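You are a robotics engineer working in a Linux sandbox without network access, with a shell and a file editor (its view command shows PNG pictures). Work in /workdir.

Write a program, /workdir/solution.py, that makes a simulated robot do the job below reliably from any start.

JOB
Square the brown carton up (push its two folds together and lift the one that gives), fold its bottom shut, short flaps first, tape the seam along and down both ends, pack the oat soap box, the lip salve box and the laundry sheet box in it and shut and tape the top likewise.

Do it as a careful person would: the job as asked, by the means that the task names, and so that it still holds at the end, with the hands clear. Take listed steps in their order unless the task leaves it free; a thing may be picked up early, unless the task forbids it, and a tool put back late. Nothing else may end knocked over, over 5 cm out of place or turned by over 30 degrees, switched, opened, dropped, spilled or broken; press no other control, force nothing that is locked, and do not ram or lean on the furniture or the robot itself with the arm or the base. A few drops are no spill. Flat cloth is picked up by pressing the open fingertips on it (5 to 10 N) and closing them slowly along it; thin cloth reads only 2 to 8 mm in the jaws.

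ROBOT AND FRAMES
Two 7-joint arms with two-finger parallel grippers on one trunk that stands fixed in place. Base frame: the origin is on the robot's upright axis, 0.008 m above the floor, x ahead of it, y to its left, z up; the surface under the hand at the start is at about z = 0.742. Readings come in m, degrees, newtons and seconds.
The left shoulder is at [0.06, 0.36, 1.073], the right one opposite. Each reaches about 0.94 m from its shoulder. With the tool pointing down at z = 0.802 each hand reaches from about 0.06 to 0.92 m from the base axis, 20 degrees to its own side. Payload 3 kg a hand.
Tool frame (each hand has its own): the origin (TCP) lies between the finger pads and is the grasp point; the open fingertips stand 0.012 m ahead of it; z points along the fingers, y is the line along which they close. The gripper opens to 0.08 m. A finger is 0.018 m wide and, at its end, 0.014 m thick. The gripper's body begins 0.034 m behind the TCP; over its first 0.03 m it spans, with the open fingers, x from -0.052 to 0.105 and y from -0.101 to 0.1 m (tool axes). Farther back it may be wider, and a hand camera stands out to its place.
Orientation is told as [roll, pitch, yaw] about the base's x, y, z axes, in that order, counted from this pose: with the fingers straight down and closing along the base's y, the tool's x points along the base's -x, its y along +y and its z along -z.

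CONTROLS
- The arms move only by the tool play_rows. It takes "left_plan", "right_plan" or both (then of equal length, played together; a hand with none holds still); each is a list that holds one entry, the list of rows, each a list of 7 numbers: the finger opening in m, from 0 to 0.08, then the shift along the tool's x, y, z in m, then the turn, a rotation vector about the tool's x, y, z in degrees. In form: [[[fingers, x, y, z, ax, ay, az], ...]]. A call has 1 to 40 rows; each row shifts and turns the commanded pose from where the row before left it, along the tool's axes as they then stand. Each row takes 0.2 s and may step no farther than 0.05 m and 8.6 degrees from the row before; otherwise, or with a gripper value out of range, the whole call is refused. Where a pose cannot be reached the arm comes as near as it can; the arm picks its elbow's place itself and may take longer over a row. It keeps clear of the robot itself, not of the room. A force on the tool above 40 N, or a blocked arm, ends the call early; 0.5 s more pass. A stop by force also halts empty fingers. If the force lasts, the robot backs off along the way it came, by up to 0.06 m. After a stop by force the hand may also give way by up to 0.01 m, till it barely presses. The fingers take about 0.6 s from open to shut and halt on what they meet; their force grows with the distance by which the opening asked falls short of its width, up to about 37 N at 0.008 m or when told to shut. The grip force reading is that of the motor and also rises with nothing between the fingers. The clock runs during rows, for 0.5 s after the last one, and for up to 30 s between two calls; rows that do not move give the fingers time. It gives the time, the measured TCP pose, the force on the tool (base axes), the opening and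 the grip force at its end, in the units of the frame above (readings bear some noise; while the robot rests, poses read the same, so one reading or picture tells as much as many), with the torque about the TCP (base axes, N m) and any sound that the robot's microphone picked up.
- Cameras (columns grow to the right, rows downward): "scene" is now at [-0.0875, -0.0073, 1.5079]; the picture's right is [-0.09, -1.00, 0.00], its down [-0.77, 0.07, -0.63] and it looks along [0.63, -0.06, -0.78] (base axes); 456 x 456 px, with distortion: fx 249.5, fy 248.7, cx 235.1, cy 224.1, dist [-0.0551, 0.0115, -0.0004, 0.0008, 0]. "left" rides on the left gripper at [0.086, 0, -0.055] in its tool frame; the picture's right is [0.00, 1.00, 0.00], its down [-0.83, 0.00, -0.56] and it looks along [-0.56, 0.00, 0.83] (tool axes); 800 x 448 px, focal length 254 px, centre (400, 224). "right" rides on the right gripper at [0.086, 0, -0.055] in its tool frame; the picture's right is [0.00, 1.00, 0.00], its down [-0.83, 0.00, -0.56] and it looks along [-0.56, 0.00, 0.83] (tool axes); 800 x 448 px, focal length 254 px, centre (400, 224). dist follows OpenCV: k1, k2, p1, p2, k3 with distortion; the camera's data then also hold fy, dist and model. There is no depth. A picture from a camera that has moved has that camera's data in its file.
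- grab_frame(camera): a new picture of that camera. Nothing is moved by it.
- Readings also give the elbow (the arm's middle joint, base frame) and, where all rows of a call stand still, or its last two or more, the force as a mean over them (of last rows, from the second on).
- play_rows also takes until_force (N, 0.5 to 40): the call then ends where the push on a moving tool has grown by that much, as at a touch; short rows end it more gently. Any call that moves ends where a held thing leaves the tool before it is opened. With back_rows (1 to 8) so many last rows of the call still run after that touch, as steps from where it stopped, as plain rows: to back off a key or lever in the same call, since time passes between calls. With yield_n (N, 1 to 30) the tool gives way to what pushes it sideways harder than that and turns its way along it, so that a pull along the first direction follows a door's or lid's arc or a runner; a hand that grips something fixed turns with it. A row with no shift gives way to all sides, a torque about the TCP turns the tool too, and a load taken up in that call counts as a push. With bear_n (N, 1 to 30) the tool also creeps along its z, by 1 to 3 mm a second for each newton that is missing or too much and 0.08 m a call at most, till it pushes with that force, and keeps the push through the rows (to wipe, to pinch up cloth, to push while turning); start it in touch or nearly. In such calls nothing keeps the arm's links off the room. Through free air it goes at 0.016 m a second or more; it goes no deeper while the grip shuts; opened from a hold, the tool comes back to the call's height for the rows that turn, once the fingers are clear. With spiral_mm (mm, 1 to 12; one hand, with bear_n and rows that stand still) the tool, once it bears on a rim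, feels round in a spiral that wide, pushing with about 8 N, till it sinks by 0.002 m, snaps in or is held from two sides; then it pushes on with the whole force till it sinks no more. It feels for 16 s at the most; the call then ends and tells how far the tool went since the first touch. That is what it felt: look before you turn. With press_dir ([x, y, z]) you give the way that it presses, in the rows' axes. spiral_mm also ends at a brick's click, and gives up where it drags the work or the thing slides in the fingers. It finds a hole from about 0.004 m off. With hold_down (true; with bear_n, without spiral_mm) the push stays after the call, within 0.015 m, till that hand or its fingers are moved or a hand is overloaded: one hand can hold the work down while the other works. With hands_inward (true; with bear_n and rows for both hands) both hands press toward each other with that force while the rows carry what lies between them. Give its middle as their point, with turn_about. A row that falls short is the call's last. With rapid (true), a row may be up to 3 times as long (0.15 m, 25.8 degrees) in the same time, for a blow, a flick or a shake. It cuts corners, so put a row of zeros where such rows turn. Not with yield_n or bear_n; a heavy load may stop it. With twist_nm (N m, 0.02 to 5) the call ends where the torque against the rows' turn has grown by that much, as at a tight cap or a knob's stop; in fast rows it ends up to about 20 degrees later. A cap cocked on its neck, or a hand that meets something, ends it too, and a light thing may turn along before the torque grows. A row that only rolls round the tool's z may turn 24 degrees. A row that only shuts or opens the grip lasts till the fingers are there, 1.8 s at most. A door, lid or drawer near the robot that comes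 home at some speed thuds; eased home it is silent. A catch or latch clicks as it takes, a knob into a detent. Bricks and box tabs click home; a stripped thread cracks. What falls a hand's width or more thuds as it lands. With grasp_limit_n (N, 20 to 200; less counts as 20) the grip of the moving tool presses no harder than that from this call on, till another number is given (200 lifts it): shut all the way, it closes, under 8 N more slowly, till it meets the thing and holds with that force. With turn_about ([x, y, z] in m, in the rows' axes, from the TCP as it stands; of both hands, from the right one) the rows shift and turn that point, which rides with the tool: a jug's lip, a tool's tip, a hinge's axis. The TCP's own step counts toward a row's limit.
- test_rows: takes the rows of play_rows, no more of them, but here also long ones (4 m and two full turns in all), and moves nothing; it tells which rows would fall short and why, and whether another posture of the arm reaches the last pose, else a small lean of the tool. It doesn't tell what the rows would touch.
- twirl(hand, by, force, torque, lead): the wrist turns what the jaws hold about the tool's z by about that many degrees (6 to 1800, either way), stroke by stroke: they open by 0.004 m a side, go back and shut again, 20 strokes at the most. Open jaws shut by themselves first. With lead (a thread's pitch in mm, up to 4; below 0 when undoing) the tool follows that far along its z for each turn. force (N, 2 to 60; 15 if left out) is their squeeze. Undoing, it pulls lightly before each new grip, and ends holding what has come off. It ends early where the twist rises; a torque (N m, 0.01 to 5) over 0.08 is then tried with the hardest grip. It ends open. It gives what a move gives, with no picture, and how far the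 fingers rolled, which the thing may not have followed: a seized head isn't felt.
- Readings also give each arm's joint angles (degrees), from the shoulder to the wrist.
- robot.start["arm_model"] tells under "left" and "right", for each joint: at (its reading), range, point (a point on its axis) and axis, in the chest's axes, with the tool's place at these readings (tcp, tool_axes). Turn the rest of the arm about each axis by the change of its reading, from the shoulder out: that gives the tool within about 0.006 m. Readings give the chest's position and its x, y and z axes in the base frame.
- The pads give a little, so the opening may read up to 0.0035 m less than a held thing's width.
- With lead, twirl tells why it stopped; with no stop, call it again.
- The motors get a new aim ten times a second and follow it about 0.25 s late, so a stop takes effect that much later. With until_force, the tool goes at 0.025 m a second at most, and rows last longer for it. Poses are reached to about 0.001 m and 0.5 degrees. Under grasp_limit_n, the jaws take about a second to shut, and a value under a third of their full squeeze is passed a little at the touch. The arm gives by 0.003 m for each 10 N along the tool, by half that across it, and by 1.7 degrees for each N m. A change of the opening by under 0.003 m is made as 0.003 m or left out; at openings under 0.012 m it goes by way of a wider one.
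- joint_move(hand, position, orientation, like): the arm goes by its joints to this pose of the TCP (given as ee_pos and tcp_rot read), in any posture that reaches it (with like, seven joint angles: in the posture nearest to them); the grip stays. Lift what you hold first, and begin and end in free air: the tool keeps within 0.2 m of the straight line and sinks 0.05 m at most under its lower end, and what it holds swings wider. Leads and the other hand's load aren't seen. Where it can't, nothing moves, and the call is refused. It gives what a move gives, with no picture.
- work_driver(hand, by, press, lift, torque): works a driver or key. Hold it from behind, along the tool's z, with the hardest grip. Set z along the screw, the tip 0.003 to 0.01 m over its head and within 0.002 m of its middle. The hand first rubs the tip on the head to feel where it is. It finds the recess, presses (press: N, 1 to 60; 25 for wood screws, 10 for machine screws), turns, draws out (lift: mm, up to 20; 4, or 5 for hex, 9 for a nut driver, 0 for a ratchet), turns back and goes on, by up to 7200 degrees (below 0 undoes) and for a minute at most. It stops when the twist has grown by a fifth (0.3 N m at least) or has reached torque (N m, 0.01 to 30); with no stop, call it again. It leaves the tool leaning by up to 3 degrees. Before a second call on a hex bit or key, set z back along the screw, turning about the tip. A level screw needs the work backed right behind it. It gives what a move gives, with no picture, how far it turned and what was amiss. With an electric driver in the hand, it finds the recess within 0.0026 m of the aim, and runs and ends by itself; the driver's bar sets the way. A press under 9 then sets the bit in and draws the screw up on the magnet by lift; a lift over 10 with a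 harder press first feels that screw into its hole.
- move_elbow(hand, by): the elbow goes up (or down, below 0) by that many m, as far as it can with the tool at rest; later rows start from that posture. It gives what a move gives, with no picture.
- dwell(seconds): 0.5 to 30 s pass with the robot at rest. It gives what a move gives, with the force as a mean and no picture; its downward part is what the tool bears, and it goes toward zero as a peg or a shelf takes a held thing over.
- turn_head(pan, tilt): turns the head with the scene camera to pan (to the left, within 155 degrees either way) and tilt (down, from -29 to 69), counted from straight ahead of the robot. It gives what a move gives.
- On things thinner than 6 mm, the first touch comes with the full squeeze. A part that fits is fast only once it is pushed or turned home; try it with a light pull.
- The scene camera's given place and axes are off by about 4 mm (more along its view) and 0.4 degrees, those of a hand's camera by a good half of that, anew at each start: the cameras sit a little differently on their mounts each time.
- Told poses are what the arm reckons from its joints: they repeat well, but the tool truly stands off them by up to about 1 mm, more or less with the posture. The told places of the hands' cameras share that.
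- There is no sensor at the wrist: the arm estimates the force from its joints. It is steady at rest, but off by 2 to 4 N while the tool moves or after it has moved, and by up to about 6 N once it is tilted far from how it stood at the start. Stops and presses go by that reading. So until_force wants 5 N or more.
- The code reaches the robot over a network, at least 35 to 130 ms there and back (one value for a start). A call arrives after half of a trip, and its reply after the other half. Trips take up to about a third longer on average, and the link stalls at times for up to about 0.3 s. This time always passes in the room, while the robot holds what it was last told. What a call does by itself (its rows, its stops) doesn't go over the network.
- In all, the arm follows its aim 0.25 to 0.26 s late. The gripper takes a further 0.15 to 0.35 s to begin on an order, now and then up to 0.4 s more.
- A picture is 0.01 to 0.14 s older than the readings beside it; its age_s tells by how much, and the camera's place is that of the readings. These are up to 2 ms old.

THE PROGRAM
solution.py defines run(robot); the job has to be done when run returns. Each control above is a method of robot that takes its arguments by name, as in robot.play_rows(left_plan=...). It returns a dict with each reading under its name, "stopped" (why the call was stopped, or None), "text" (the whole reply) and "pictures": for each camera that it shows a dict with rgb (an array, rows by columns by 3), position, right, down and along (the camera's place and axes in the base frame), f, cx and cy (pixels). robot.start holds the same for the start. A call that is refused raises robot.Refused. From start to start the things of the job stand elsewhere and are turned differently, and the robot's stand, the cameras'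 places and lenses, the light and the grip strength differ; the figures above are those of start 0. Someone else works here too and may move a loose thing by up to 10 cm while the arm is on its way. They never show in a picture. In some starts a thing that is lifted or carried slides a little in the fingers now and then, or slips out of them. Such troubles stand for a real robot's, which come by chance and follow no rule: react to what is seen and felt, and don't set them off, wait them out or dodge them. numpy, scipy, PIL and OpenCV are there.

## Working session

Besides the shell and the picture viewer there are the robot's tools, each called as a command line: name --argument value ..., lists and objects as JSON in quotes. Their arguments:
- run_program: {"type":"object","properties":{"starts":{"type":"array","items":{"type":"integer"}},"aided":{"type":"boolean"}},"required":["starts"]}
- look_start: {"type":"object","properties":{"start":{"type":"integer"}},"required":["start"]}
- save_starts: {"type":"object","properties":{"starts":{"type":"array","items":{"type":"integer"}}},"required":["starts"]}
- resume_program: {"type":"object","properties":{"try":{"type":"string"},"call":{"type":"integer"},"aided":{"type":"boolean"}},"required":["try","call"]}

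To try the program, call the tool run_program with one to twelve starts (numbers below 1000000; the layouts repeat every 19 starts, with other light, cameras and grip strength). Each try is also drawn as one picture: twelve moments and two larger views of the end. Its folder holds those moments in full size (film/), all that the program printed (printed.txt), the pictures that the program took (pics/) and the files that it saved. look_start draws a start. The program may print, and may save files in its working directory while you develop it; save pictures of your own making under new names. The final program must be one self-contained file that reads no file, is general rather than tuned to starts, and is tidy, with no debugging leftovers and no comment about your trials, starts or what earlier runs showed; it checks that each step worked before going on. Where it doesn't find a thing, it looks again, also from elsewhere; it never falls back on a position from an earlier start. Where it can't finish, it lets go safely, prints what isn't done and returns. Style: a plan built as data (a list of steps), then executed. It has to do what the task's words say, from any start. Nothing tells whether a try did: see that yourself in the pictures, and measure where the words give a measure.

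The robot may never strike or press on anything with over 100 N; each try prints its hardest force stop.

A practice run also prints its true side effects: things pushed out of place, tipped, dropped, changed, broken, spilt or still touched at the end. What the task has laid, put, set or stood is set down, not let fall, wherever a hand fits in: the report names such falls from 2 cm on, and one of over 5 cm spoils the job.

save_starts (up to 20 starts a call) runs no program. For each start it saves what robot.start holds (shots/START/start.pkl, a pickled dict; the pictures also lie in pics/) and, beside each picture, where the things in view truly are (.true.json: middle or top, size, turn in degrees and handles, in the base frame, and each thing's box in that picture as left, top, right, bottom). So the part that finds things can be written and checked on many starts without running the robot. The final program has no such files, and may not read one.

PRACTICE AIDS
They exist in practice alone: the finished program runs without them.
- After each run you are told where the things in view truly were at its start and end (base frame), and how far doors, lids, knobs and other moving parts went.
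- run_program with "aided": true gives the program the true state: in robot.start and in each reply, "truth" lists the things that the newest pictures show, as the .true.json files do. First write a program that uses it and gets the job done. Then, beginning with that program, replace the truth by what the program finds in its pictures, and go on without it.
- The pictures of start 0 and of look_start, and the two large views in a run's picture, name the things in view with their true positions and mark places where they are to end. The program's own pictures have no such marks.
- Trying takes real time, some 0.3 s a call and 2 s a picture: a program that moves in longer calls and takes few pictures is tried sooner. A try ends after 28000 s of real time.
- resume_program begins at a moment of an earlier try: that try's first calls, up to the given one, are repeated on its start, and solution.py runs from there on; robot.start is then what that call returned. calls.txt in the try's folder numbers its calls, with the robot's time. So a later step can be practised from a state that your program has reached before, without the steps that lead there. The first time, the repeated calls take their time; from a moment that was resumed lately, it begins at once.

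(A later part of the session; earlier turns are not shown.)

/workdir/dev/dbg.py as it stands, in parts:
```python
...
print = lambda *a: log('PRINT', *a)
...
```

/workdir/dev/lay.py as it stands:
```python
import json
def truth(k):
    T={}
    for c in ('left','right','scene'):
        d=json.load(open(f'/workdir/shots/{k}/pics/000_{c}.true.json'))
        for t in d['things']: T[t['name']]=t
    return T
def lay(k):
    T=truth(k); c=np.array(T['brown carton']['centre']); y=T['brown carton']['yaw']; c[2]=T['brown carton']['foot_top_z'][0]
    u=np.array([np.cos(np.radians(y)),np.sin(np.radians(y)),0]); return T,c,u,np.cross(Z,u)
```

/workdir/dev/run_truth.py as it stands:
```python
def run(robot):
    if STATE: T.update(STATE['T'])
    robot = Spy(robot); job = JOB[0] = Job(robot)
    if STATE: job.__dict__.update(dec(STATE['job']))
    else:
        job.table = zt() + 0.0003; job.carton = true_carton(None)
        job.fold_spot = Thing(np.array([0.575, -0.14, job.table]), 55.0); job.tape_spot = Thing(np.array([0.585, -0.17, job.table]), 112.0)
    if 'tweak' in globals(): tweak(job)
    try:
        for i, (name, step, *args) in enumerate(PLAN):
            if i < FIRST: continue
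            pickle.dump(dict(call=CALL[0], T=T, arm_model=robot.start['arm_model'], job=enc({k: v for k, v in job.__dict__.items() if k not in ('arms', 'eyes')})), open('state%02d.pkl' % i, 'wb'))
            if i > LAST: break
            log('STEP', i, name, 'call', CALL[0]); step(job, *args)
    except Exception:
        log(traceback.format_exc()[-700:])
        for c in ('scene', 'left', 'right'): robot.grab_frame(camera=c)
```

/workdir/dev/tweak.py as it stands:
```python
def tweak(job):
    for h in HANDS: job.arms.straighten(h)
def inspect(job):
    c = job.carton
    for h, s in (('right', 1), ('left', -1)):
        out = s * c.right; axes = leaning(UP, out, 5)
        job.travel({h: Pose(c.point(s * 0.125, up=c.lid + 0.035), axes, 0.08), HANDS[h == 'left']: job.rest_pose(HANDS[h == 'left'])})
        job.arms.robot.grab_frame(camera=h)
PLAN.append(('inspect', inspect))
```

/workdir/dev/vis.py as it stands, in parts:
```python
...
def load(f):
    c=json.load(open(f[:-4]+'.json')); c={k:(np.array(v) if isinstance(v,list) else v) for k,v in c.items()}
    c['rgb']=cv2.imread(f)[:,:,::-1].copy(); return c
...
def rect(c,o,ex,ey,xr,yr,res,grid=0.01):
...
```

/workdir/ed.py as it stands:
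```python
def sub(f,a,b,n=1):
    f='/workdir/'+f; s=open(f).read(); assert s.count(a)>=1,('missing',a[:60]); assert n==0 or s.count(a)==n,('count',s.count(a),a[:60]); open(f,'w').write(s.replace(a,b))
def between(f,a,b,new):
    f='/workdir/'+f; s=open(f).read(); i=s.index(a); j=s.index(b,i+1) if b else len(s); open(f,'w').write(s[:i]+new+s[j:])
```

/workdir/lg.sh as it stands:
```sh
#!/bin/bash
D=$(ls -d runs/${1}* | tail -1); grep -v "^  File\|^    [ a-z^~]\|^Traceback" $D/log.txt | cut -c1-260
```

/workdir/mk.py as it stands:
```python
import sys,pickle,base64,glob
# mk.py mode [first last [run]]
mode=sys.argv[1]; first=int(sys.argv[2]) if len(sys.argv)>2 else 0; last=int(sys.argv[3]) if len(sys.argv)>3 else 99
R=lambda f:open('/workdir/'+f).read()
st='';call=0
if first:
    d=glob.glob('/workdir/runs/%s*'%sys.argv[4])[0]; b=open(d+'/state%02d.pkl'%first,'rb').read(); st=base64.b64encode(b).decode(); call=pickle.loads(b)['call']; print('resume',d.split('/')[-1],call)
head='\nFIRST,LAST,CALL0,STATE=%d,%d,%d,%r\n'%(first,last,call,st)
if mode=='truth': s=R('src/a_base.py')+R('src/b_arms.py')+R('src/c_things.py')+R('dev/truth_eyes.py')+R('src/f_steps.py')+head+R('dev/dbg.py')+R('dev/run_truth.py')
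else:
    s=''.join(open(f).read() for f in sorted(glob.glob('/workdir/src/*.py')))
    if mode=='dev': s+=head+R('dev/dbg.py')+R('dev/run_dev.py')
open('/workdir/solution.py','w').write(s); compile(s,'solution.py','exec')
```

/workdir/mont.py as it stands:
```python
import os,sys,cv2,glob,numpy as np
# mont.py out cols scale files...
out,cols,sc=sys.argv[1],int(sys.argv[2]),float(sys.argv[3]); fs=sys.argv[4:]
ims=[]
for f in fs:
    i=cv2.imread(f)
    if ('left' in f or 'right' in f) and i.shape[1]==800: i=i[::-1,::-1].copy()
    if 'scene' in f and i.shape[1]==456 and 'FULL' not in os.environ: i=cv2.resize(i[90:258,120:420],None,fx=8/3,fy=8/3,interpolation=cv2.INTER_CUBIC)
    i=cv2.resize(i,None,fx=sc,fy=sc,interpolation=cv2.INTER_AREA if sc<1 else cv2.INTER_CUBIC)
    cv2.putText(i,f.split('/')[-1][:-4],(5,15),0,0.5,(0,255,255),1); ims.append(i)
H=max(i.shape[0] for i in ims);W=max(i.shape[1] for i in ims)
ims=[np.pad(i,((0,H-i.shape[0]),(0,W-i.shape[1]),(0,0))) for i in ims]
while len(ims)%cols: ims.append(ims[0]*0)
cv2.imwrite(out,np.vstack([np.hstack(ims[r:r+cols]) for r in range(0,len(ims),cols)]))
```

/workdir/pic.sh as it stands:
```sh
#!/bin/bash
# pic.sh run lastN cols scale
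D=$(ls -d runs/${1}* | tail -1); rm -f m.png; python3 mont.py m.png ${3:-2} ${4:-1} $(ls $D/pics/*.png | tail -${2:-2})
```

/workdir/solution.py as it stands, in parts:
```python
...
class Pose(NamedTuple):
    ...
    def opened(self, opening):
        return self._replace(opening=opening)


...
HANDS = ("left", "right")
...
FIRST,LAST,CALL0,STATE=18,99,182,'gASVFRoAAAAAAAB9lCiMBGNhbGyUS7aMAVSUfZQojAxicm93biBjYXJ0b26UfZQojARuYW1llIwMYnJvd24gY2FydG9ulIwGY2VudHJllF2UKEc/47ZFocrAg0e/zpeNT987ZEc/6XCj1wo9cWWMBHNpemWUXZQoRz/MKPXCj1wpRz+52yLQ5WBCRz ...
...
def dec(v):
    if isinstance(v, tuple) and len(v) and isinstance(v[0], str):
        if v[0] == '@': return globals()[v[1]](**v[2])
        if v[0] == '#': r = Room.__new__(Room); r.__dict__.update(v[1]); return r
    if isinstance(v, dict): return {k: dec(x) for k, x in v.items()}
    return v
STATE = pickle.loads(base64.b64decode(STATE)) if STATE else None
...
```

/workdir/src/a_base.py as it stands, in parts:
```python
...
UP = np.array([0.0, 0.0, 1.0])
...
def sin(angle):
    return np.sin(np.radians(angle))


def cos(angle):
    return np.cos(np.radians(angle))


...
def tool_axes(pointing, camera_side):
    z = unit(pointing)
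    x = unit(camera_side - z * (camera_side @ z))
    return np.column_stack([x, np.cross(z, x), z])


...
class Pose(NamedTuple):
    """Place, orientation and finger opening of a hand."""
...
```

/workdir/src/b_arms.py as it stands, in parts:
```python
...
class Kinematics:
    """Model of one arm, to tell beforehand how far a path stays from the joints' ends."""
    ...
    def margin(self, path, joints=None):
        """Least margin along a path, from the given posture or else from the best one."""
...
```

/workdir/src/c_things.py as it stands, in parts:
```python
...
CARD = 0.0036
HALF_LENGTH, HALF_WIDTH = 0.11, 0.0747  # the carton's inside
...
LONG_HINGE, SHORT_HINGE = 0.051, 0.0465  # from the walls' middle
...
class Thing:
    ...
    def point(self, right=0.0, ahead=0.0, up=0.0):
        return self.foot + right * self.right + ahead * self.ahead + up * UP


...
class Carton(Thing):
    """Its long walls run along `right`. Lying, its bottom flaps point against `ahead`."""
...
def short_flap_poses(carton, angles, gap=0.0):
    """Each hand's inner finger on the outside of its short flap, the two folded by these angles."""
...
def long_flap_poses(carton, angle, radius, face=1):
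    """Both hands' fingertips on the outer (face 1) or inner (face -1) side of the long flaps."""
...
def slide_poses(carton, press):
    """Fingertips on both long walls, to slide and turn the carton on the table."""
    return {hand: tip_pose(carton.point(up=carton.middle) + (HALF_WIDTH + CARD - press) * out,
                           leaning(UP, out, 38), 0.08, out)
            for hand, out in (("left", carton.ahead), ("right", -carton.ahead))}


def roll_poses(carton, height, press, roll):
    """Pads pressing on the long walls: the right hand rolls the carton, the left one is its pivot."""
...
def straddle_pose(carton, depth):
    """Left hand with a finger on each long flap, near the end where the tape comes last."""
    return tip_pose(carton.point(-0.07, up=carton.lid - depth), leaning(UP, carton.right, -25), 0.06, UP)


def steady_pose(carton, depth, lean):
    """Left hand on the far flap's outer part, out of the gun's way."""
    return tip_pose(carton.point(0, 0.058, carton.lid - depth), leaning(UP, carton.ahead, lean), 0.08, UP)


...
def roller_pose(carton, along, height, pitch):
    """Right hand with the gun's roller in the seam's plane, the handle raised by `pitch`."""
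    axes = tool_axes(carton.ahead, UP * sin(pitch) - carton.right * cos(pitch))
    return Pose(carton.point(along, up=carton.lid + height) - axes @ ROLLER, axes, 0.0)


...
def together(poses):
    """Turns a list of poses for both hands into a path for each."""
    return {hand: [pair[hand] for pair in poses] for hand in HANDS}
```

```bash
cd /workdir && ./lg.sh 032 | sed 's/ q [-0-9,]*//g' | tail -n +4; ./pic.sh 032 4 2 1
```

```text
 185 t546 | l 516,-199,861 F 0,2,19 w59.1 | r 722,-113,974 F -4,-0,0 w0.0 heard: thud
 186 t548 | l 516,-199,861 F 0,2,19 w59.1 | r 694,-125,975 F -2,0,2 w0.0
 187 t551 | l 516,-199,861 F 0,2,19 w59.1 | r 694,-125,1033 F -4,-1,-0 w0.0
 188 t553 | l 516,-199,861 F 0,2,19 w59.1 | r 691,-126,1040 F -3,1,1 w0.0
 189 t556 | l 516,-199,861 F 0,2,19 w59.2 | r 623,-154,1040 F -2,2,1 w0.0
 190 t558 | l 516,-197,902 F 2,1,1 w60.0
 191 t559 | l 455,-49,902 F 0,-1,2 w59.8
 192 t564 | l 523,-18,902 F -1,-0,1 w79.8
 193 t567 | l 561,-112,861 F -1,0,13 w79.4
 194 t571 | l 561,-112,861 F -0,0,12 w79.5 | r 512,-200,1032 F -2,1,0 w0.0
 195 t575 | l 561,-112,861 F 1,-1,11 w79.5 | r 384,-251,1006 F -3,1,1 w0.0
 196 t577 | l 563,-115,860 F -2,2,16 w79.5
 197 t581 | l 563,-115,860 F -2,1,16 w79.5 | r 334,-271,953 F -4,2,2 w0.0
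 198 t582 | l 563,-115,860 F -2,1,16 w79.5 | r 341,-268,951 F -4,0,2 w0.0
 199 t583 | l 563,-115,860 F -2,1,16 w79.5 | r 344,-268,951 F -5,-0,1 w0.0
 200 t584 | l 563,-115,860 F -2,1,16 w79.5 | r 346,-266,951 F -5,1,0 w0.0
 201 t585 | l 563,-115,860 F -2,1,16 w79.5 | r 346,-266,938 F -2,-0,1 w0.0
 202 t586 | l 563,-115,860 F -2,1,16 w79.5 | r 347,-266,923 F -2,1,2 w0.0
 203 t587 | l 563,-115,860 F -2,0,15 w79.5 | r 346,-266,909 F -3,-1,2 w0.0
 204 t588 | l 563,-115,860 F -2,1,15 w79.5 | r 354,-262,921 F -3,0,-0 w0.0
 205 t589 | l 563,-115,860 F -1,1,15 w79.5 | r 375,-254,941 F -3,-1,-1 w0.0
 206 t590 | l 563,-115,860 F -1,1,15 w79.5 | r 391,-248,953 F -5,1,-0 w0.0
 207 t592 | l 563,-115,860 F -1,0,15 w79.5 | r 410,-240,964 F -4,-0,-0 w0.0
 208 t593 | l 563,-115,860 F -2,1,16 w79.5 | r 436,-229,971 F -4,0,-0 w0.0
 209 t595 | l 563,-115,860 F -1,2,15 w79.5 | r 382,-251,963 F -2,0,-0 w0.0
 210 t596 | l 563,-115,860 F -1,1,16 w79.5 | r 350,-265,963 F -2,2,1 w0.0
 211 t599 | l 563,-115,860 F -2,2,16 w79.5 | r 425,-451,1013 F -3,2,1 w0.0
 212 t600 | l 562,-112,901 F 0,-0,-0 w79.8
STEP 19 put the tape gun back call 212
 213 t607 | r 719,-596,809 F -4,0,10 w0.0
 214 t608 | r 721,-597,809 F -4,1,5 w0.0 stopped in row 6 (right hand): the force on the tool passed its limit at 48 N (the readings are from after the stop); the commanded pose is now the me
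<run_path>.Trouble: stopped in row 6 (right hand): the force on the tool passed its limit at 48 N (the readings are from after the stop); the commanded pose is now the measured one
```

View /workdir/m.png

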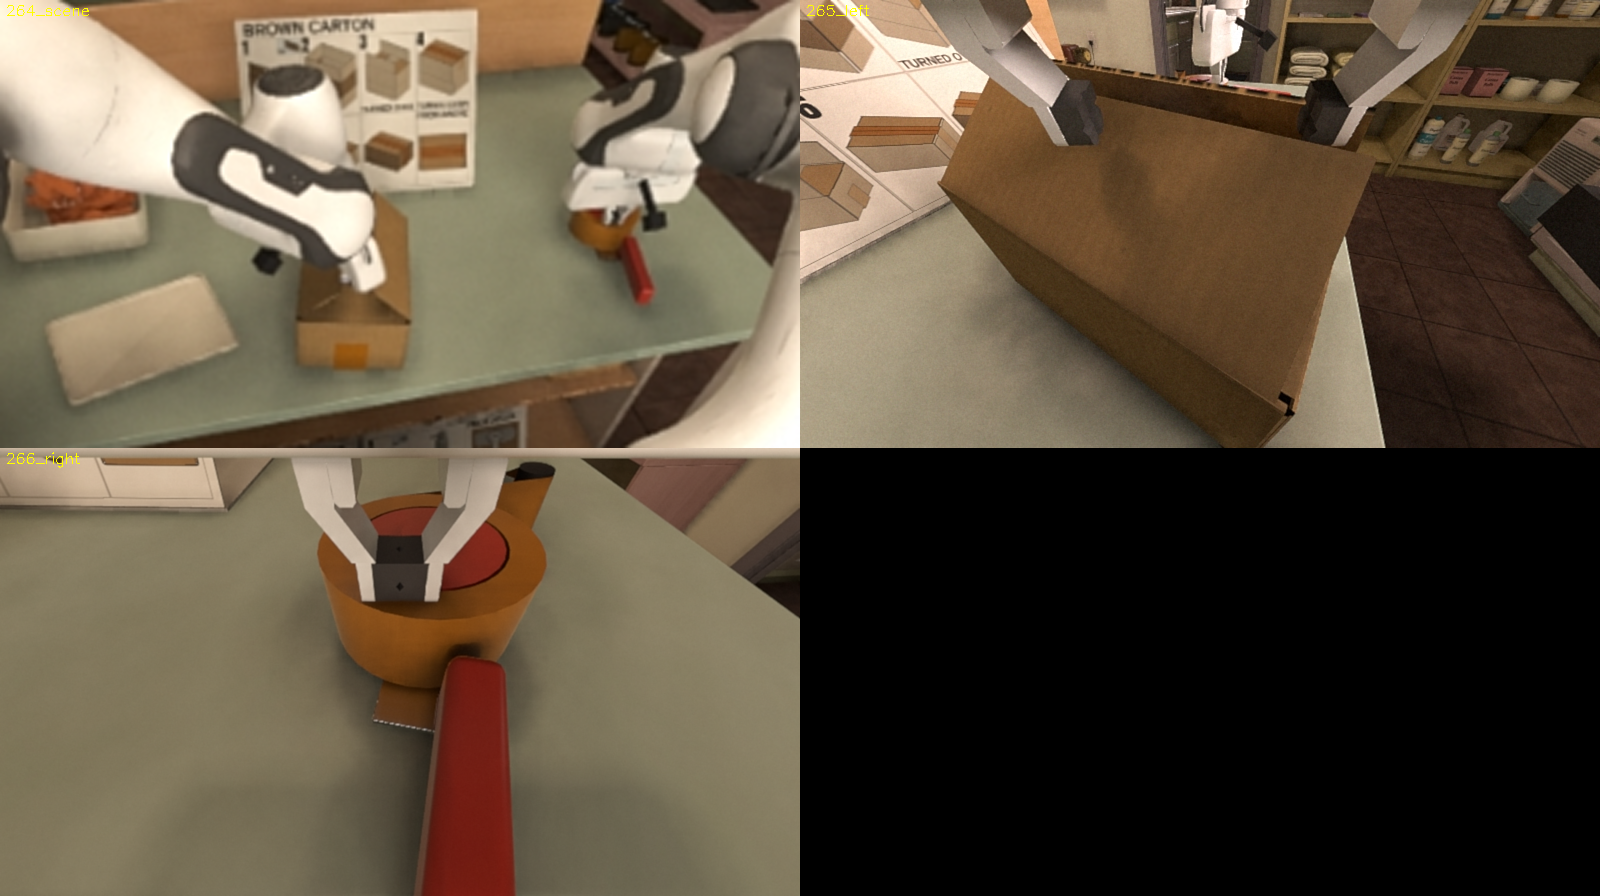

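```bash
cd /workdir && python3 - <<'E'
from ed import *
sub('dev/run_truth.py',"    if STATE: job.__dict__.update(dec(STATE['job']))\n","    if STATE:\n        job.__dict__.update(dec(STATE['job']))\n        for h in HANDS:\n            if robot.start[h + '_finger_force'] > 15: job.arms.aim[h] = job.arms.aim[h].opened(0.0)\n")
E
python3 mk.py truth 18 99 031; sed -n '3,$p' dev/tweak.py >> solution.py
```

```text
resume 031_start0 182
```

resume_program --try "031_start0" --call 182 --aided true

```text
start 0: the program ran to its end; ended at 629 s after 40 calls; force stops 0; side effects: none; picture: runs/033_start0/film.png
truly, at the start (base frame, m): brown carton middle [0.635, -0.165, 0.744], turned -86.0 degrees; oat soap box middle [0.562, 0.257, 0.762], turned -156.0 degrees; brown carton inside top [0.59, -0.168, 0.821], turned -86.0 degrees; lip salve box middle [0.592, 0.178, 0.757], turned -165.0 degrees; laundry sheet box middle [0.619, 0.103, 0.761], turned -158.0 degrees; brown carton back wall middle [0.646, -0.314, 0.753], turned to 178.0 degrees (shut 90.0, open 0.0); brown carton back bottom flap middle [0.558, -0.321, 0.753], turned to 0.0 degrees (shut 90.0, open 0.0); toiletries tray middle [0.59, 0.182, 0.747], turned -160.0 degrees; brown carton back top flap middle [0.735, -0.307, 0.753], turned to 0.0 degrees (shut 90.0, open 0.0); brown carton left wall middle [0.632, -0.13, 0.751], turned to 2.0 degrees (shut 90.0, open 0.0); brown carton front bottom flap middle [0.546, -0.171, 0.744], turned to 0.0 degrees (shut 90.0, open 0.0); brown carton left bottom flap middle [0.548, -0.136, 0.751], turned to 0.0 degrees (shut 90.0, open 0.0); brown carton front top flap middle [0.724, -0.158, 0.744], turned to 0.0 degrees (shut 90.0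, open 0.0); brown carton left top flap middle [0.717, -0.123, 0.751], turned to 0.0 degrees (shut 90.0, open 0.0); carton leaflet middle [1.0, -0.207, 0.875], turned -89.0 degrees; red tape gun middle [0.753, -0.576, 0.771], turned 2.0 degrees
truly, at the end (base frame, m): brown carton middle [0.618, -0.239, 0.795], turned -158.0 degrees; brown carton right top flap middle [0.518, -0.196, 0.841], turned to 90.0 degrees (shut 90.0, open 0.0); brown carton right wall middle [0.483, -0.211, 0.795], turned to 88.3 degrees (shut 90.0, open 0.0); brown carton back top flap middle [0.57, -0.134, 0.845], turned to 90.3 degrees (shut 90.0, open 0.0); brown carton front top flap middle [0.603, -0.204, 0.845], turned to 90.3 degrees (shut 90.0, open 0.0); brown carton back wall middle [0.555, -0.099, 0.795], turned to 91.7 degrees (shut 90.0, open 0.0); red tape gun middle [0.756, -0.577, 0.771], turned 2.0 degrees; toiletries tray middle [0.59, 0.182, 0.747], turned -160.0 degrees
truly, parts that move: brown carton back wall turns from 90 (shut) to 0 (open) degrees: 178 at the start, 91.7 to 178 on the way, 91.7 at the end; brown carton back bottom flap turns from 90 (shut) to 0 (open) degrees: 0 at the start, 0 to 0 on the way, 0 at the end; brown carton back top flap turns from 90 (shut) to 0 (open) degrees: 0 at the start, 0 to 90.3 on the way, 90.3 at the end; brown carton left wall turns from 90 (shut) to 0 (open) degrees: 2 at the start, 2 to 88.3 on the way, 88.3 at the end; brown carton front bottom flap turns from 90 (shut) to 0 (open) degrees: 0 at the start, 0 to 0 on the way, 0 at the end; brown carton left bottom flap turns from 90 (shut) to 0 (open) degrees: 0 at the start, 0 to 89.8 on the way, 89.7 at the end; brown carton front top flap turns from 90 (shut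) to 0 (open) degrees: 0 at the start, 0 to 90.3 on the way, 90.3 at the end; brown carton left top flap turns from 90 (shut) to 0 (open) degrees: 0 at the start, 0 to 90 on the way, 90 at the end
```

```bash
cd /workdir && ./lg.sh 033 | sed 's/ q [-0-9,]*//g' | tail -n +4; ./pic.sh 033 4 2 1
```

```text
 185 t546 | l 516,-199,861 F -0,1,18 w59.2 | r 722,-113,974 F -3,0,-3 w22.0
 186 t548 | l 516,-199,861 F -0,2,18 w59.2 | r 696,-124,975 F 3,4,-2 w22.0 heard: rip
 187 t551 | l 516,-199,861 F -0,2,18 w59.2 | r 694,-125,1034 F -2,0,-2 w22.1 heard: snap, rip, rip
 188 t553 | l 516,-199,861 F -0,1,18 w59.3 | r 691,-126,1040 F -2,2,-5 w22.0
 189 t556 | l 516,-199,861 F -2,1,18 w59.3 | r 623,-154,1041 F -1,2,6 w22.0 heard: rip, rip
 190 t558 | l 515,-198,902 F 1,3,0 w59.8 | r 623,-154,1041 F -1,2,6 w22.0
 191 t559 | l 456,-49,902 F 0,-0,2 w59.8 | r 623,-153,1041 F -3,0,6 w22.0
 192 t564 | l 523,-17,903 F 0,1,1 w79.8
 193 t567 | l 561,-111,862 F -2,2,14 w79.8
 194 t571 | l 561,-111,862 F -2,2,14 w79.8 | r 512,-199,1034 F -2,2,1 w22.0 heard: rip, rip
 195 t575 | l 561,-111,862 F -2,2,14 w79.8 | r 384,-251,1007 F -2,2,-1 w21.9 heard: rip, rip
 196 t576 | l 563,-114,860 F -2,0,18 w79.8
 197 t581 | l 563,-114,860 F -2,1,17 w79.8 | r 335,-271,953 F -4,1,-2 w22.0
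 198 t582 | l 563,-114,860 F -2,1,17 w79.8 | r 340,-269,951 F -6,-1,-1 w22.0
 199 t583 | l 563,-114,860 F -2,1,18 w79.8 | r 342,-267,951 F -10,-4,-3 w22.0 heard: rip
 200 t583 | l 564,-114,860 F 1,2,16 w79.8 | r 344,-266,951 F -11,-3,-3 w22.1
 201 t585 | l 564,-114,860 F 1,2,16 w79.8 | r 345,-267,938 F -9,-2,-2 w22.1 heard: rip
 202 t586 | l 564,-114,860 F 1,2,16 w79.8 | r 345,-266,922 F -8,-2,-2 w22.1 heard: rip
 203 t587 | l 564,-114,860 F 2,1,15 w79.8 | r 345,-266,909 F -8,-3,-2 w22.1 heard: snap, rip
 204 t588 | l 564,-114,860 F 1,2,16 w79.8 | r 354,-263,920 F -7,-2,-5 w22.1
 205 t589 | l 564,-114,860 F 1,2,16 w79.8 | r 375,-254,942 F -4,-1,-5 w22.2
 206 t590 | l 564,-114,860 F 1,1,16 w79.8 | r 391,-248,953 F -6,0,-5 w22.2 heard: snap
 207 t592 | l 564,-114,860 F 2,2,15 w79.8 | r 408,-241,964 F -10,-4,-1 w22.2
 208 t593 | l 565,-114,860 F 4,2,15 w79.8 | r 431,-230,976 F -19,-7,15 w22.6
 209 t594 | l 565,-114,860 F 3,3,16 w79.8 | r 382,-252,963 F -2,1,-4 w22.1
 210 t596 | l 565,-114,860 F 3,2,15 w79.8 | r 349,-264,963 F -1,1,-3 w22.1
 211 t599 | l 565,-114,860 F 3,2,16 w79.8 | r 425,-450,1012 F -3,2,-2 w22.1
 212 t600 | l 562,-113,902 F 0,-0,1 w79.8
STEP 19 put the tape gun back call 212
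 213 t607 | r 719,-596,803 F -1,-1,-6 w22.0
 214 t609 | r 718,-595,773 F -1,-2,-4 w22.0
 215 t610 | r 719,-595,773 F -1,1,-2 w60.0
 216 t615 | l 530,-74,1185 F 2,-0,1 w79.8 | r 546,-274,1187 F -1,0,-2 w80.0
   SEEN (586,-169,742) 112.4 upr c91.7 f90,90,90,90 guess (585,-169,742) 112.2 upr c91.7 f90,90,90,90
STEP 20 inspect call 218
 219 t620 | l 500,300,1092 F 1,-0,2 w79.8 | r 703,-120,887 F -0,-1,0 w80.0
 221 t629 | l 472,-216,881 F 1,-0,3 w79.8 | r 499,-550,1093 F -2,-1,-2 w80.0
```

View /workdir/m.png

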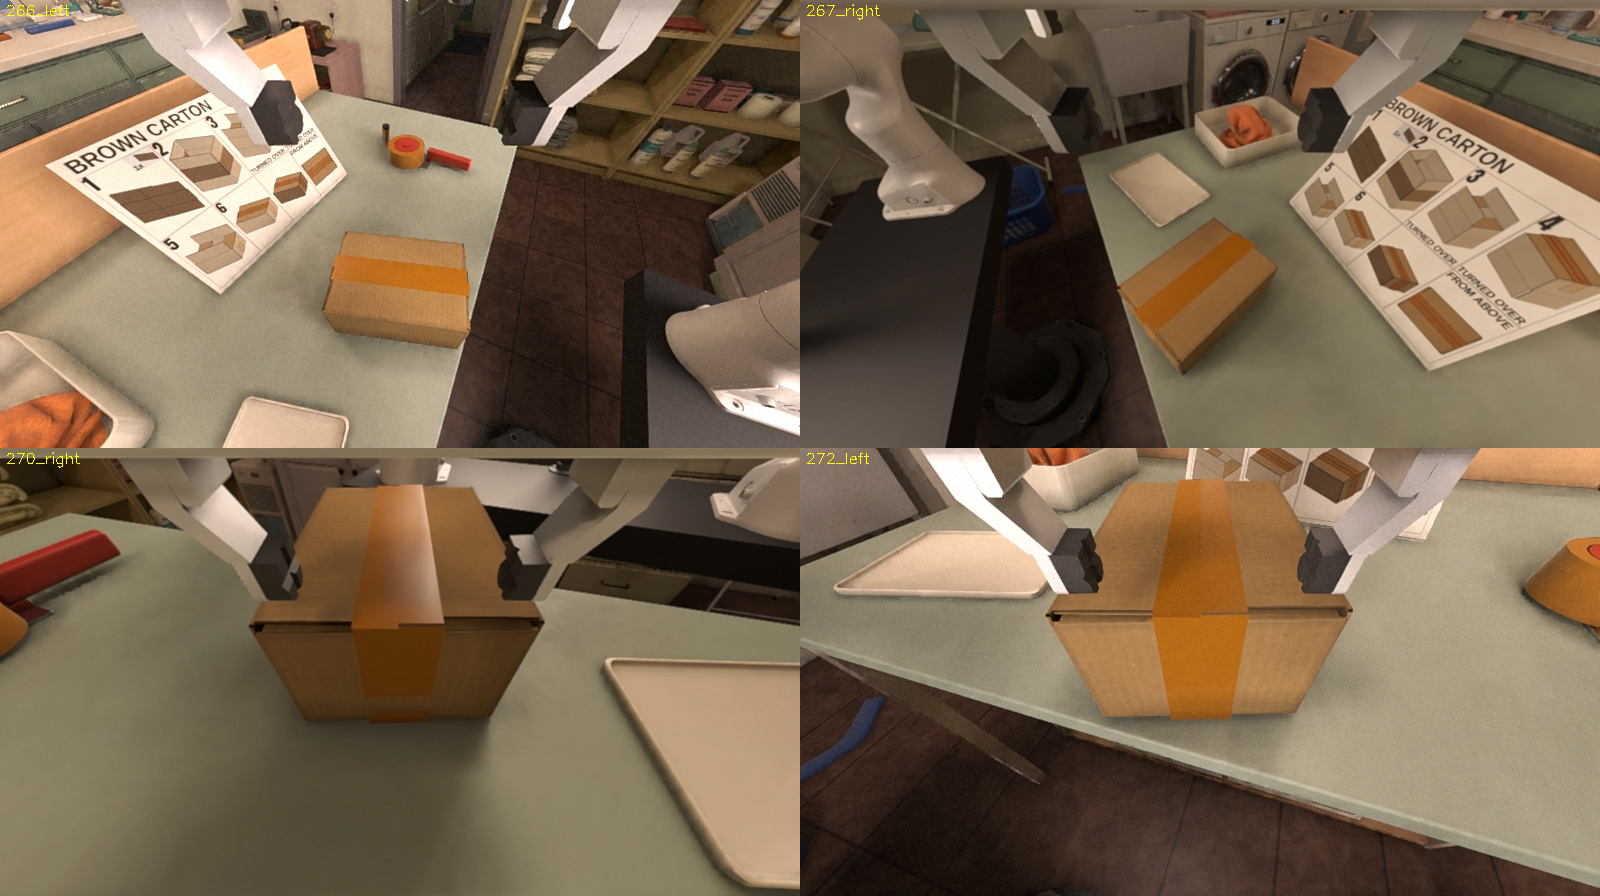

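```bash
cd /workdir && python3 - <<'E'
import sys,glob; sys.path.insert(0,'dev')
from vis import *
Z=np.array([0,0,1.]); h=np.radians(112.4); v=np.array([np.cos(h),np.sin(h),0]); u=np.cross(v,Z); M=np.array([0.586,-0.169,0.742])
a=rect(load('runs/033_start0/pics/270_right.png'),M+0.1136*u,v,Z,(-0.085,0.085),(-0.01,0.12),0.0003,0.02)
b=rect(load('runs/033_start0/pics/272_left.png'),M-0.1136*u,-v,Z,(-0.085,0.085),(-0.01,0.12),0.0003,0.02)
c=rect(load('runs/033_start0/pics/272_left.png'),M+0.1056*Z,-v,u,(-0.085,0.085),(-0.13,0.13),0.0006,0.02)
cv2.imwrite('m.png',np.hstack([cv2.convertScaleAbs(a,alpha=2.2),b,c[:a.shape[0]]]))
E
```

```text
(no output)
```

View /workdir/m.png

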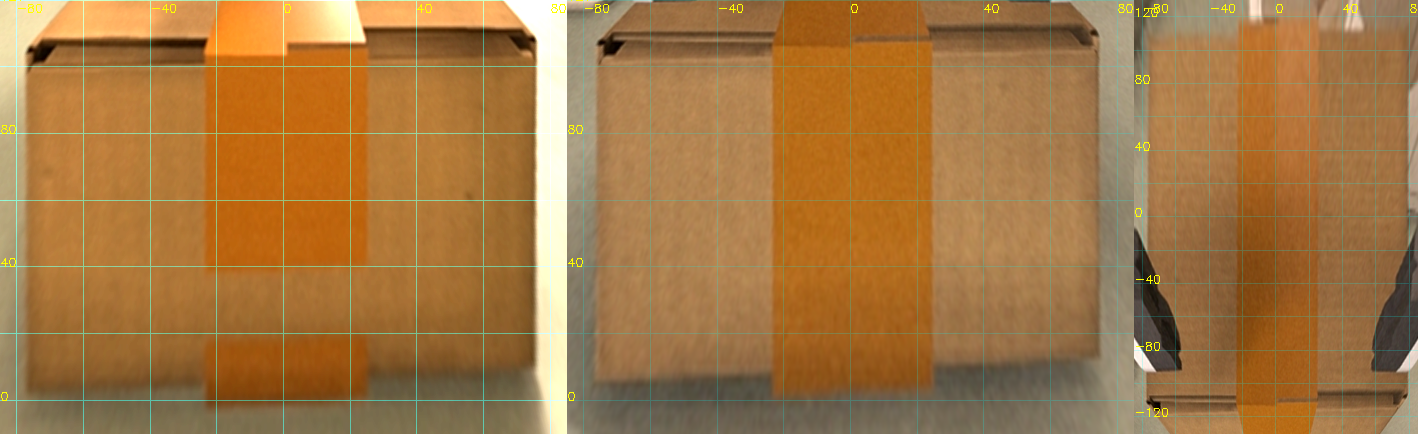

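```bash
cd /workdir && python3 - <<'E'
import sys,glob; sys.path.insert(0,'dev')
from vis import *
Z=np.array([0,0,1.]); exec(open('dev/lay.py').read())
ims=[]
for k in range(19):
    T,c,u,v=lay(k); cam=load(f'shots/{k}/pics/000_scene.png'); res=0.004
    im=rect(cam,[0,0,c[2]],[0,-1,0],[1,0,0],(-0.45,0.83),(0.25,1.15),res,0)
    im=cv2.convertScaleAbs(im,alpha=1.3)
    px=lambda p:(int((-p[1]+0.45)/res),int((1.15-p[0])/res))
    for s in ((0.06,0.36),(0.06,-0.36)): cv2.circle(im,px(s),int(0.77/res),(255,255,0),1)
    m=c+0.075*u; cv2.putText(im,'%d %.2f %.2f'%(k,m[0],m[1]),(3,215),0,0.5,(0,255,255),1); ims.append(im)
ims.append(ims[0]*0)
cv2.imwrite('m.png',np.vstack([np.hstack(ims[i:i+5]) for i in range(0,20,5)]))
E
```

```text
Traceback (most recent call last):
  File "<stdin>", line 6, in <module>
  File "<string>", line 9, in lay
KeyError: 'brown carton'
```

View /workdir/m.png

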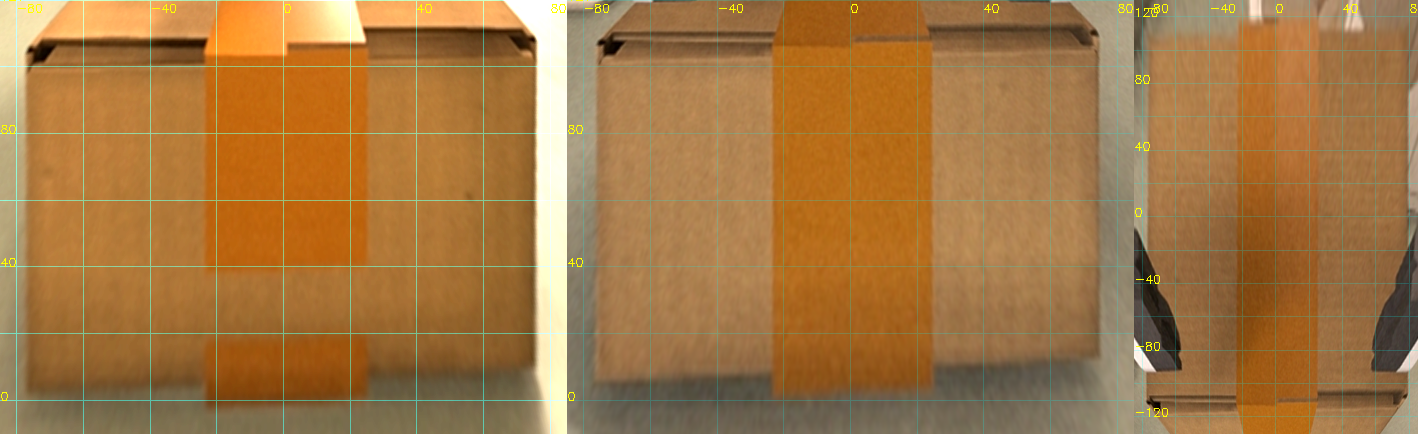

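```bash
cd /workdir && rm m.png; python3 - <<'E'
import sys,glob; sys.path.insert(0,'dev')
from vis import *
Z=np.array([0,0,1.]); exec(open('dev/lay.py').read())
ims=[]
for k in range(19):
    T=truth(k); zt=min(t['foot_top_z'][0] for t in T.values() if 'foot_top_z' in t); cam=load(f'shots/{k}/pics/000_scene.png'); res=0.004
    im=rect(cam,[0,0,zt],[0,-1,0],[1,0,0],(-0.45,0.83),(0.25,1.15),res,0)
    im=cv2.convertScaleAbs(im,alpha=1.3)
    px=lambda p:(int((-p[1]+0.45)/res),int((1.15-p[0])/res))
    for s in ((0.06,0.36),(0.06,-0.36)): cv2.circle(im,px(s),int(0.77/res),(255,255,0),1)
    cv2.putText(im,'%d'%k,(3,215),0,0.7,(0,255,255),2); ims.append(im)
    print(k,[n for n in ('brown carton','red tape gun','toiletries tray','oat soap box','lip salve box','laundry sheet box','carton leaflet') if n not in T],end='; ')
ims.append(ims[0]*0)
cv2.imwrite('m.png',np.vstack([np.hstack(ims[i:i+5]) for i in range(0,20,5)]))
E
```

```text
0 []; 1 ['red tape gun']; 2 ['carton leaflet']; 3 ['red tape gun', 'carton leaflet']; 4 ['red tape gun', 'carton leaflet']; 5 []; 6 ['red tape gun', 'carton leaflet']; 7 ['carton leaflet']; 8 ['carton leaflet']; 9 ['carton leaflet']; 10 ['red tape gun', 'carton leaflet']; 11 ['carton leaflet']; 12 ['brown carton']; 13 ['carton leaflet']; 14 ['carton leaflet']; 15 ['red tape gun', 'carton leaflet']; 16 ['red tape gun', 'carton leaflet']; 17 ['red tape gun', 'carton leaflet']; 18 ['red tape gun', 'carton leaflet']; 
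```

View /workdir/m.png

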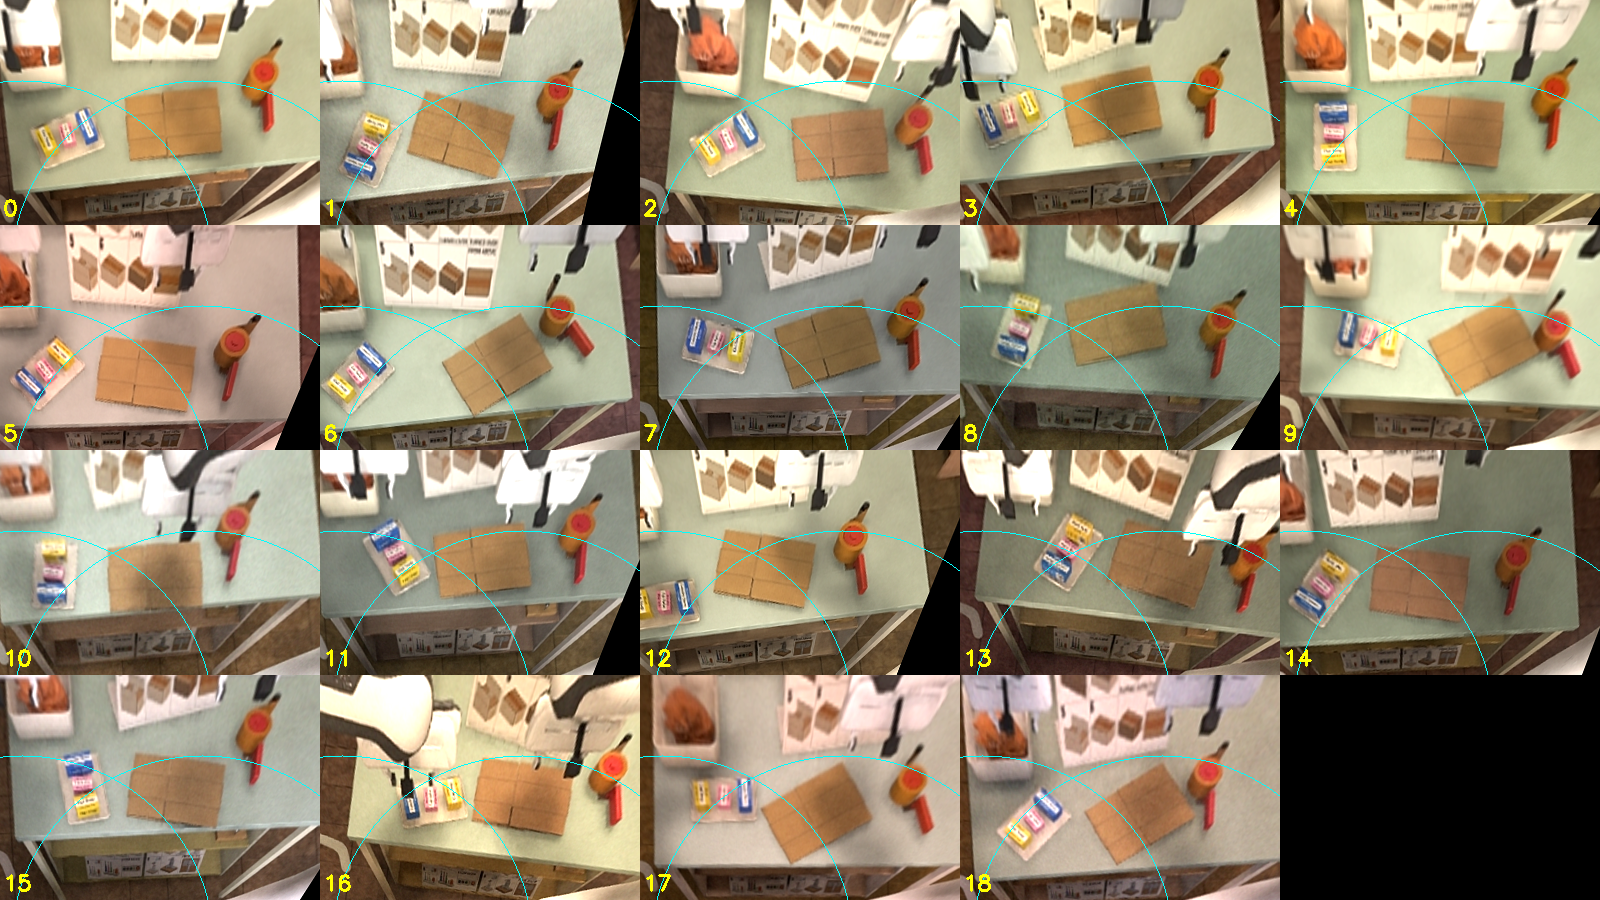

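```bash
cd /workdir && cat dev/off.py; cat > dev/off2.py <<'E'
import pickle,sys,time,glob
sys.path.insert(0,'/workdir/dev')
for f in sorted(glob.glob('/workdir/src/[a-e]*.py')): exec(compile(open(f).read(),f,'exec'))
S0=pickle.load(open('/workdir/shots/0/start.pkl','rb'))
K={h:Kinematics(S0['arm_model'][h],np.array(S0['chest position'])) for h in HANDS}
np.set_printoptions(precision=3,suppress=True,linewidth=200)
E
cat > dev/e13.py <<'E'
exec(open('dev/off2.py').read())
from multiprocessing import Pool
def both(ps): 
    t=together(ps); return [K[h].margin(t[h]) for h in HANDS]
def phases(a):
    x,y,h=a; c=Carton(np.array([x,y,0.745]),h,'upright'); o={}
    if h<=85:
        o['short']=both([short_flap_poses(c,(0,0),0.03),short_flap_poses(c,(90,90)),short_flap_poses(c,(150,150))])
    o['long']=both([long_flap_poses(c,-85,0.1),long_flap_poses(c,0,0.055),long_flap_poses(c,95,0.045)])
    o['spread']=both([long_flap_poses(c,14,0.056,-1),long_flap_poses(c,-105,0.056,-1)])
    o['slide']=both([slide_poses(c,-0.025),slide_poses(c,0)])
    o['flip']=both([roll_poses(c,0.09,-0.025,0),roll_poses(c,0.18,0,0),roll_poses(c,0.18,0,90),roll_poses(c,0.18,0,180),roll_poses(c,0.09,-0.03,180)])
    if h>=70:
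        o['tape']=[min(K['left'].margin([straddle_pose(c,0)]),K['left'].margin([steady_pose(c,0,28),steady_pose(c,0,14)])),K['right'].margin([roller_pose(c,0.15,-0.05,80),roller_pose(c,0.04,0.01,80),roller_pose(c,-0.114,0.01,45),roller_pose(c,-0.135,-0.05,30)])]
    return a,o
G=list(product((0.52,0.58,0.64,0.70),(0,-0.1,-0.2,-0.3),(40,55,70,85,100,115,130)))
R=dict(Pool(2).map(phases,G)); pickle.dump(R,open('dev/reach.pkl','wb'))
for p in ('short','long','spread','slide','flip','tape'):
    hs=[h for h in (40,55,70,85,100,115,130) if p in R[(0.52,0,h)]]; print(p,'headings',hs,'| y=0,-.1,-.2,-.3')
    for x in (0.70,0.64,0.58,0.52):
        print(' ',x,' | '.join(' '.join((lambda m:'%2d%s'%(max(min(m),0),'lr'[int(np.argmin(m))]) if min(m)>0 else ' -'+'lr'[int(np.argmin(m))])(R[(x,y,h)][p]) for h in hs) for y in (0,-0.1,-0.2,-0.3)))
E
OMP_NUM_THREADS=1 OPENBLAS_NUM_THREADS=1 python3 dev/e13.py
```

```text
import pickle,builtins
exec(open('/workdir/dev/lib0.py').read()); exec(open('/workdir/dev/kin.py').read()); print=builtins.print
S=pickle.load(open('/workdir/shots/0/start.pkl','rb'))
AR={h:Arm(S['arm_model'][h],np.array(S['chest position'])) for h in ('left','right')}
short headings [40, 55, 70, 85] | y=0,-.1,-.2,-.3
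  0.7  -r  -r  -r  -r |  -r  -r  -r  -r |  -r  -r  -r  -r |  -r  -r  -r  -r
  0.64 16r  -r  -r  -r | 19r  -r  -r  -r | 18r  -r  -r  -r | 12r  -r  -r  -r
  0.58 26l 14r  -r  -r | 33r 20r  -r  -r | 33r 21r  2r  -r | 29r 18r  3r  -r
  0.52 20l 23l 15r  -r | 31l 17l 23r 10r | 24l 29l 25l 19r | 34l 33r 21l 22r
long headings [40, 55, 70, 85, 100, 115, 130] | y=0,-.1,-.2,-.3
  0.7  -l  -l 26l 35l 34r 18r  -r |  -l  -l 20l 26l 30l 20r  -r |  -l  -l  -l  5l 14l 16r  -r |  -l  -l  -l  -l  -l  -l  -r
  0.64  -l 21l 38l 44l 43r 33r 13r |  -l 15l 32l 36l 39l 34r 16r |  -l  -l 18l 24l 28l 30l 15r |  -l  -l  -l  -l  -l  9l  5r
  0.58 18l 30r 32r 43r 39l 30l 29l |  6l 22r 29r 41r 45l 39l 32r |  -l 20r 30l 34l 37l 38l 31r |  -l  -l  8l 17l 21l 23l 23l
  0.52 15r 22r 23r 32r 29l 23l 21l | 12r 13r 19r 30r 35l 32l 27l |  9r 10r 19r 27r 36r 39r 38l |  -l 14r 22r 27l 30l 31l 29l
spread headings [40, 55, 70, 85, 100, 115, 130] | y=0,-.1,-.2,-.3
  0.7  -l 18l 30l 35l 33r 27r 12r |  -l  -l 20l 25l 29l 31r 20r |  -l  -l  -l  3l 13l 18l 20l |  -l  -l  -l  -l  -l  -l  -l
  0.64 22l 32l 41l 44l 43r 38r 29r |  7l 25l 32l 36l 39l 41l 34r |  -l  8l 18l 23l 27l 30l 31l |  -l  -l  -l  -l  -l  7l  9l
  0.58 34r 33r 39r 47r 44l 40l 32l | 26l 31r 33r 41r 47l 46l 44l | 10l 24r 30l 33l 36l 38l 39l |  -l  -l  7l 16l 20l 23l 23l
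  0.52 26r 27r 31r 35r 33l 30l 27l | 18r 21r 24r 30r 38r 40l 37l | 12r 14r 21r 28r 33r 38r 43r |  -l 15r 23l 27l 30l 31l 31l
slide headings [40, 55, 70, 85, 100, 115, 130] | y=0,-.1,-.2,-.3
  0.7  -l  4l 27l 39l 35r 22r  -r |  -l  -l 21l 33l 37r 25r  -r |  -l  -l  2l 24l 33l 24r  -r |  -l  -l  -l  -l 20l 19r  -r
  0.64  4l 26l 39l 47l 45r 35r 21r |  -l 19l 34l 43l 46l 37r 25r |  -l  -l 24l 35l 41l 37r 25r |  -l  -l  1l 23l 31l 32l 22r
  0.58 26l 38l 44r 49r 47l 44l 32l | 17l 33l 37r 46r 51l 47r 34l |  -l 23l 35l 43l 44l 45l 38r |  -l  -l 23l 33l 37l 36l 35r
  0.52 23r 31r 37r 39r 38l 38l 27l | 20r 28r 29r 35r 45r 41l 29l | 20r 29r 26r 35r 45r 43l 36l |  -l 21r 29r 39r 40l 40l 34l
flip headings [40, 55, 70, 85, 100, 115, 130] | y=0,-.1,-.2,-.3
  0.7  -l  -l 16l 34l 29r  1r  -r |  -l  -l 11l 31l 29r  -r  -r |  -l  -l  -l 25l 25r  -r  -r |  -l  -l  -l 14l 17r  -r  -r
  0.64  -l  5l 31l 43l 39r 24r  -r |  -l  -l 27l 40l 39r 24r  -r |  -l  -l 21l 35l 36r 20r  -r |  -l  -l  4l 26l 30r  9r  -l
  0.58  -r 20r 36r 45r 43l 34l 13l |  -l 22l 32r 43r 47r 30l  0l |  -l 12l 32l 43l 45r 19l  -l |  -l  -l 23l 35l 39r 12l  -l
  0.52  -r 15r 26r 35r 32l 24l  8l |  1r 12r 21r 32r 40l 22l  -l |  -l 11r 22r 36r 43l 11l  -l |  -l 15l 29r 42l 38l  3l  -l
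tape headings [70, 85, 100, 115, 130] | y=0,-.1,-.2,-.3
  0.7 24r  9r  -r  -r  -r | 21l 15r  -r  -r  -r |  -l 12l  -r  -r  -r |  -l  -l  -r  -r  -l
  0.64 17r 27r 11r  -r  -r | 21r 16r 17r  -r  -r | 13r 12r 18r  -r  -r |  -l  -l  -l  -l  -l
  0.58  6r 19r 15r 13r  -r | 12r  8r 12r 20r  -r |  2r  3r 15r 22r  9r |  -r  8r 17l  -l  -l
  0.52  -r 12r  7r 15r 16r |  3r  0r  3r 16r 24r |  -r  -r  6r 23r 27l |  -r  0r 16r 11l  -l
```

```bash
cd /workdir && python3 - <<'E'
from ed import *
between('src/c_things.py','def short_flap_poses','def long_flap_poses','''def short_flap_poses(carton, angles, gap=0.0):
    """Each hand's inner finger on the outside of its short flap, the two folded by these angles."""
    leans = np.interp(angles[0], [110, 140], [28, 12]), np.interp(angles[1], [30, 90], [-10, 0])
    poses = {}
    for hand, out, angle, lean in zip(HANDS, (-carton.right, carton.right), angles, leans):
        axes = tool_axes(-UP * cos(lean) - out * sin(lean), -carton.ahead)
        inward = UP * sin(lean) - out * cos(lean)
        along, normal = UP * cos(angle) - out * sin(angle), out * cos(angle) + UP * sin(angle)
        tip = (carton.point(up=carton.middle + SHORT_HINGE) + HALF_LENGTH * out
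               + np.interp(angle, [0, 60], [0.062, 0.04]) * along
               + (CARD / 2 + gap + 0.007 * abs(inward @ normal)) * normal)
        poses[hand] = Pose(tip - 0.047 * inward - 0.012 * axes[:, 2], axes, 0.08)
    return poses


''')
E
cat > dev/e14.py <<'E'
exec(open('dev/off2.py').read())
def both(ps): 
    t=together(ps); return [K[h].margin(t[h]) for h in HANDS]
for x in (0.70,0.67,0.64,0.58,0.52):
    row=[]
    for y in (0,-0.1,-0.2,-0.3):
        for h in (55,62,70,85):
            c=Carton(np.array([x,y,0.745]),h,'upright'); m=both([short_flap_poses(c,(0,0),0.02),short_flap_poses(c,(90,90)),short_flap_poses(c,(150,150))])
            row.append('%2d%s'%(max(min(m),0),'lr'[int(np.argmin(m))]))
        row.append('|')
    print(x,*row)
E
OMP_NUM_THREADS=1 OPENBLAS_NUM_THREADS=1 python3 dev/e14.py
```

```text
0.7  0r  0r  0r  0r | 16r 10r  0r  0r | 21r 18r 14r  6r | 22r 19r 16l  4l |
0.67 16r  9r  0r  0r | 24r 21r 17r  9r | 28r 26r 23r 19r | 27l 25l 17l 12l |
0.64 24r 20r 15r  0r | 30l 28r 25r 20r | 35r 32r 27l 24l | 31l 27l 17l 17l |
0.58 27l 25l 14l 24r | 28l 26l 31l 33r | 37l 38l 26l 30l | 34l 25l 15l 25l |
0.52 25l 23l 17l 22l | 17l 16l 27l 38l | 32l 29l 25l 37l | 32l 23l 21l 31l |
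```

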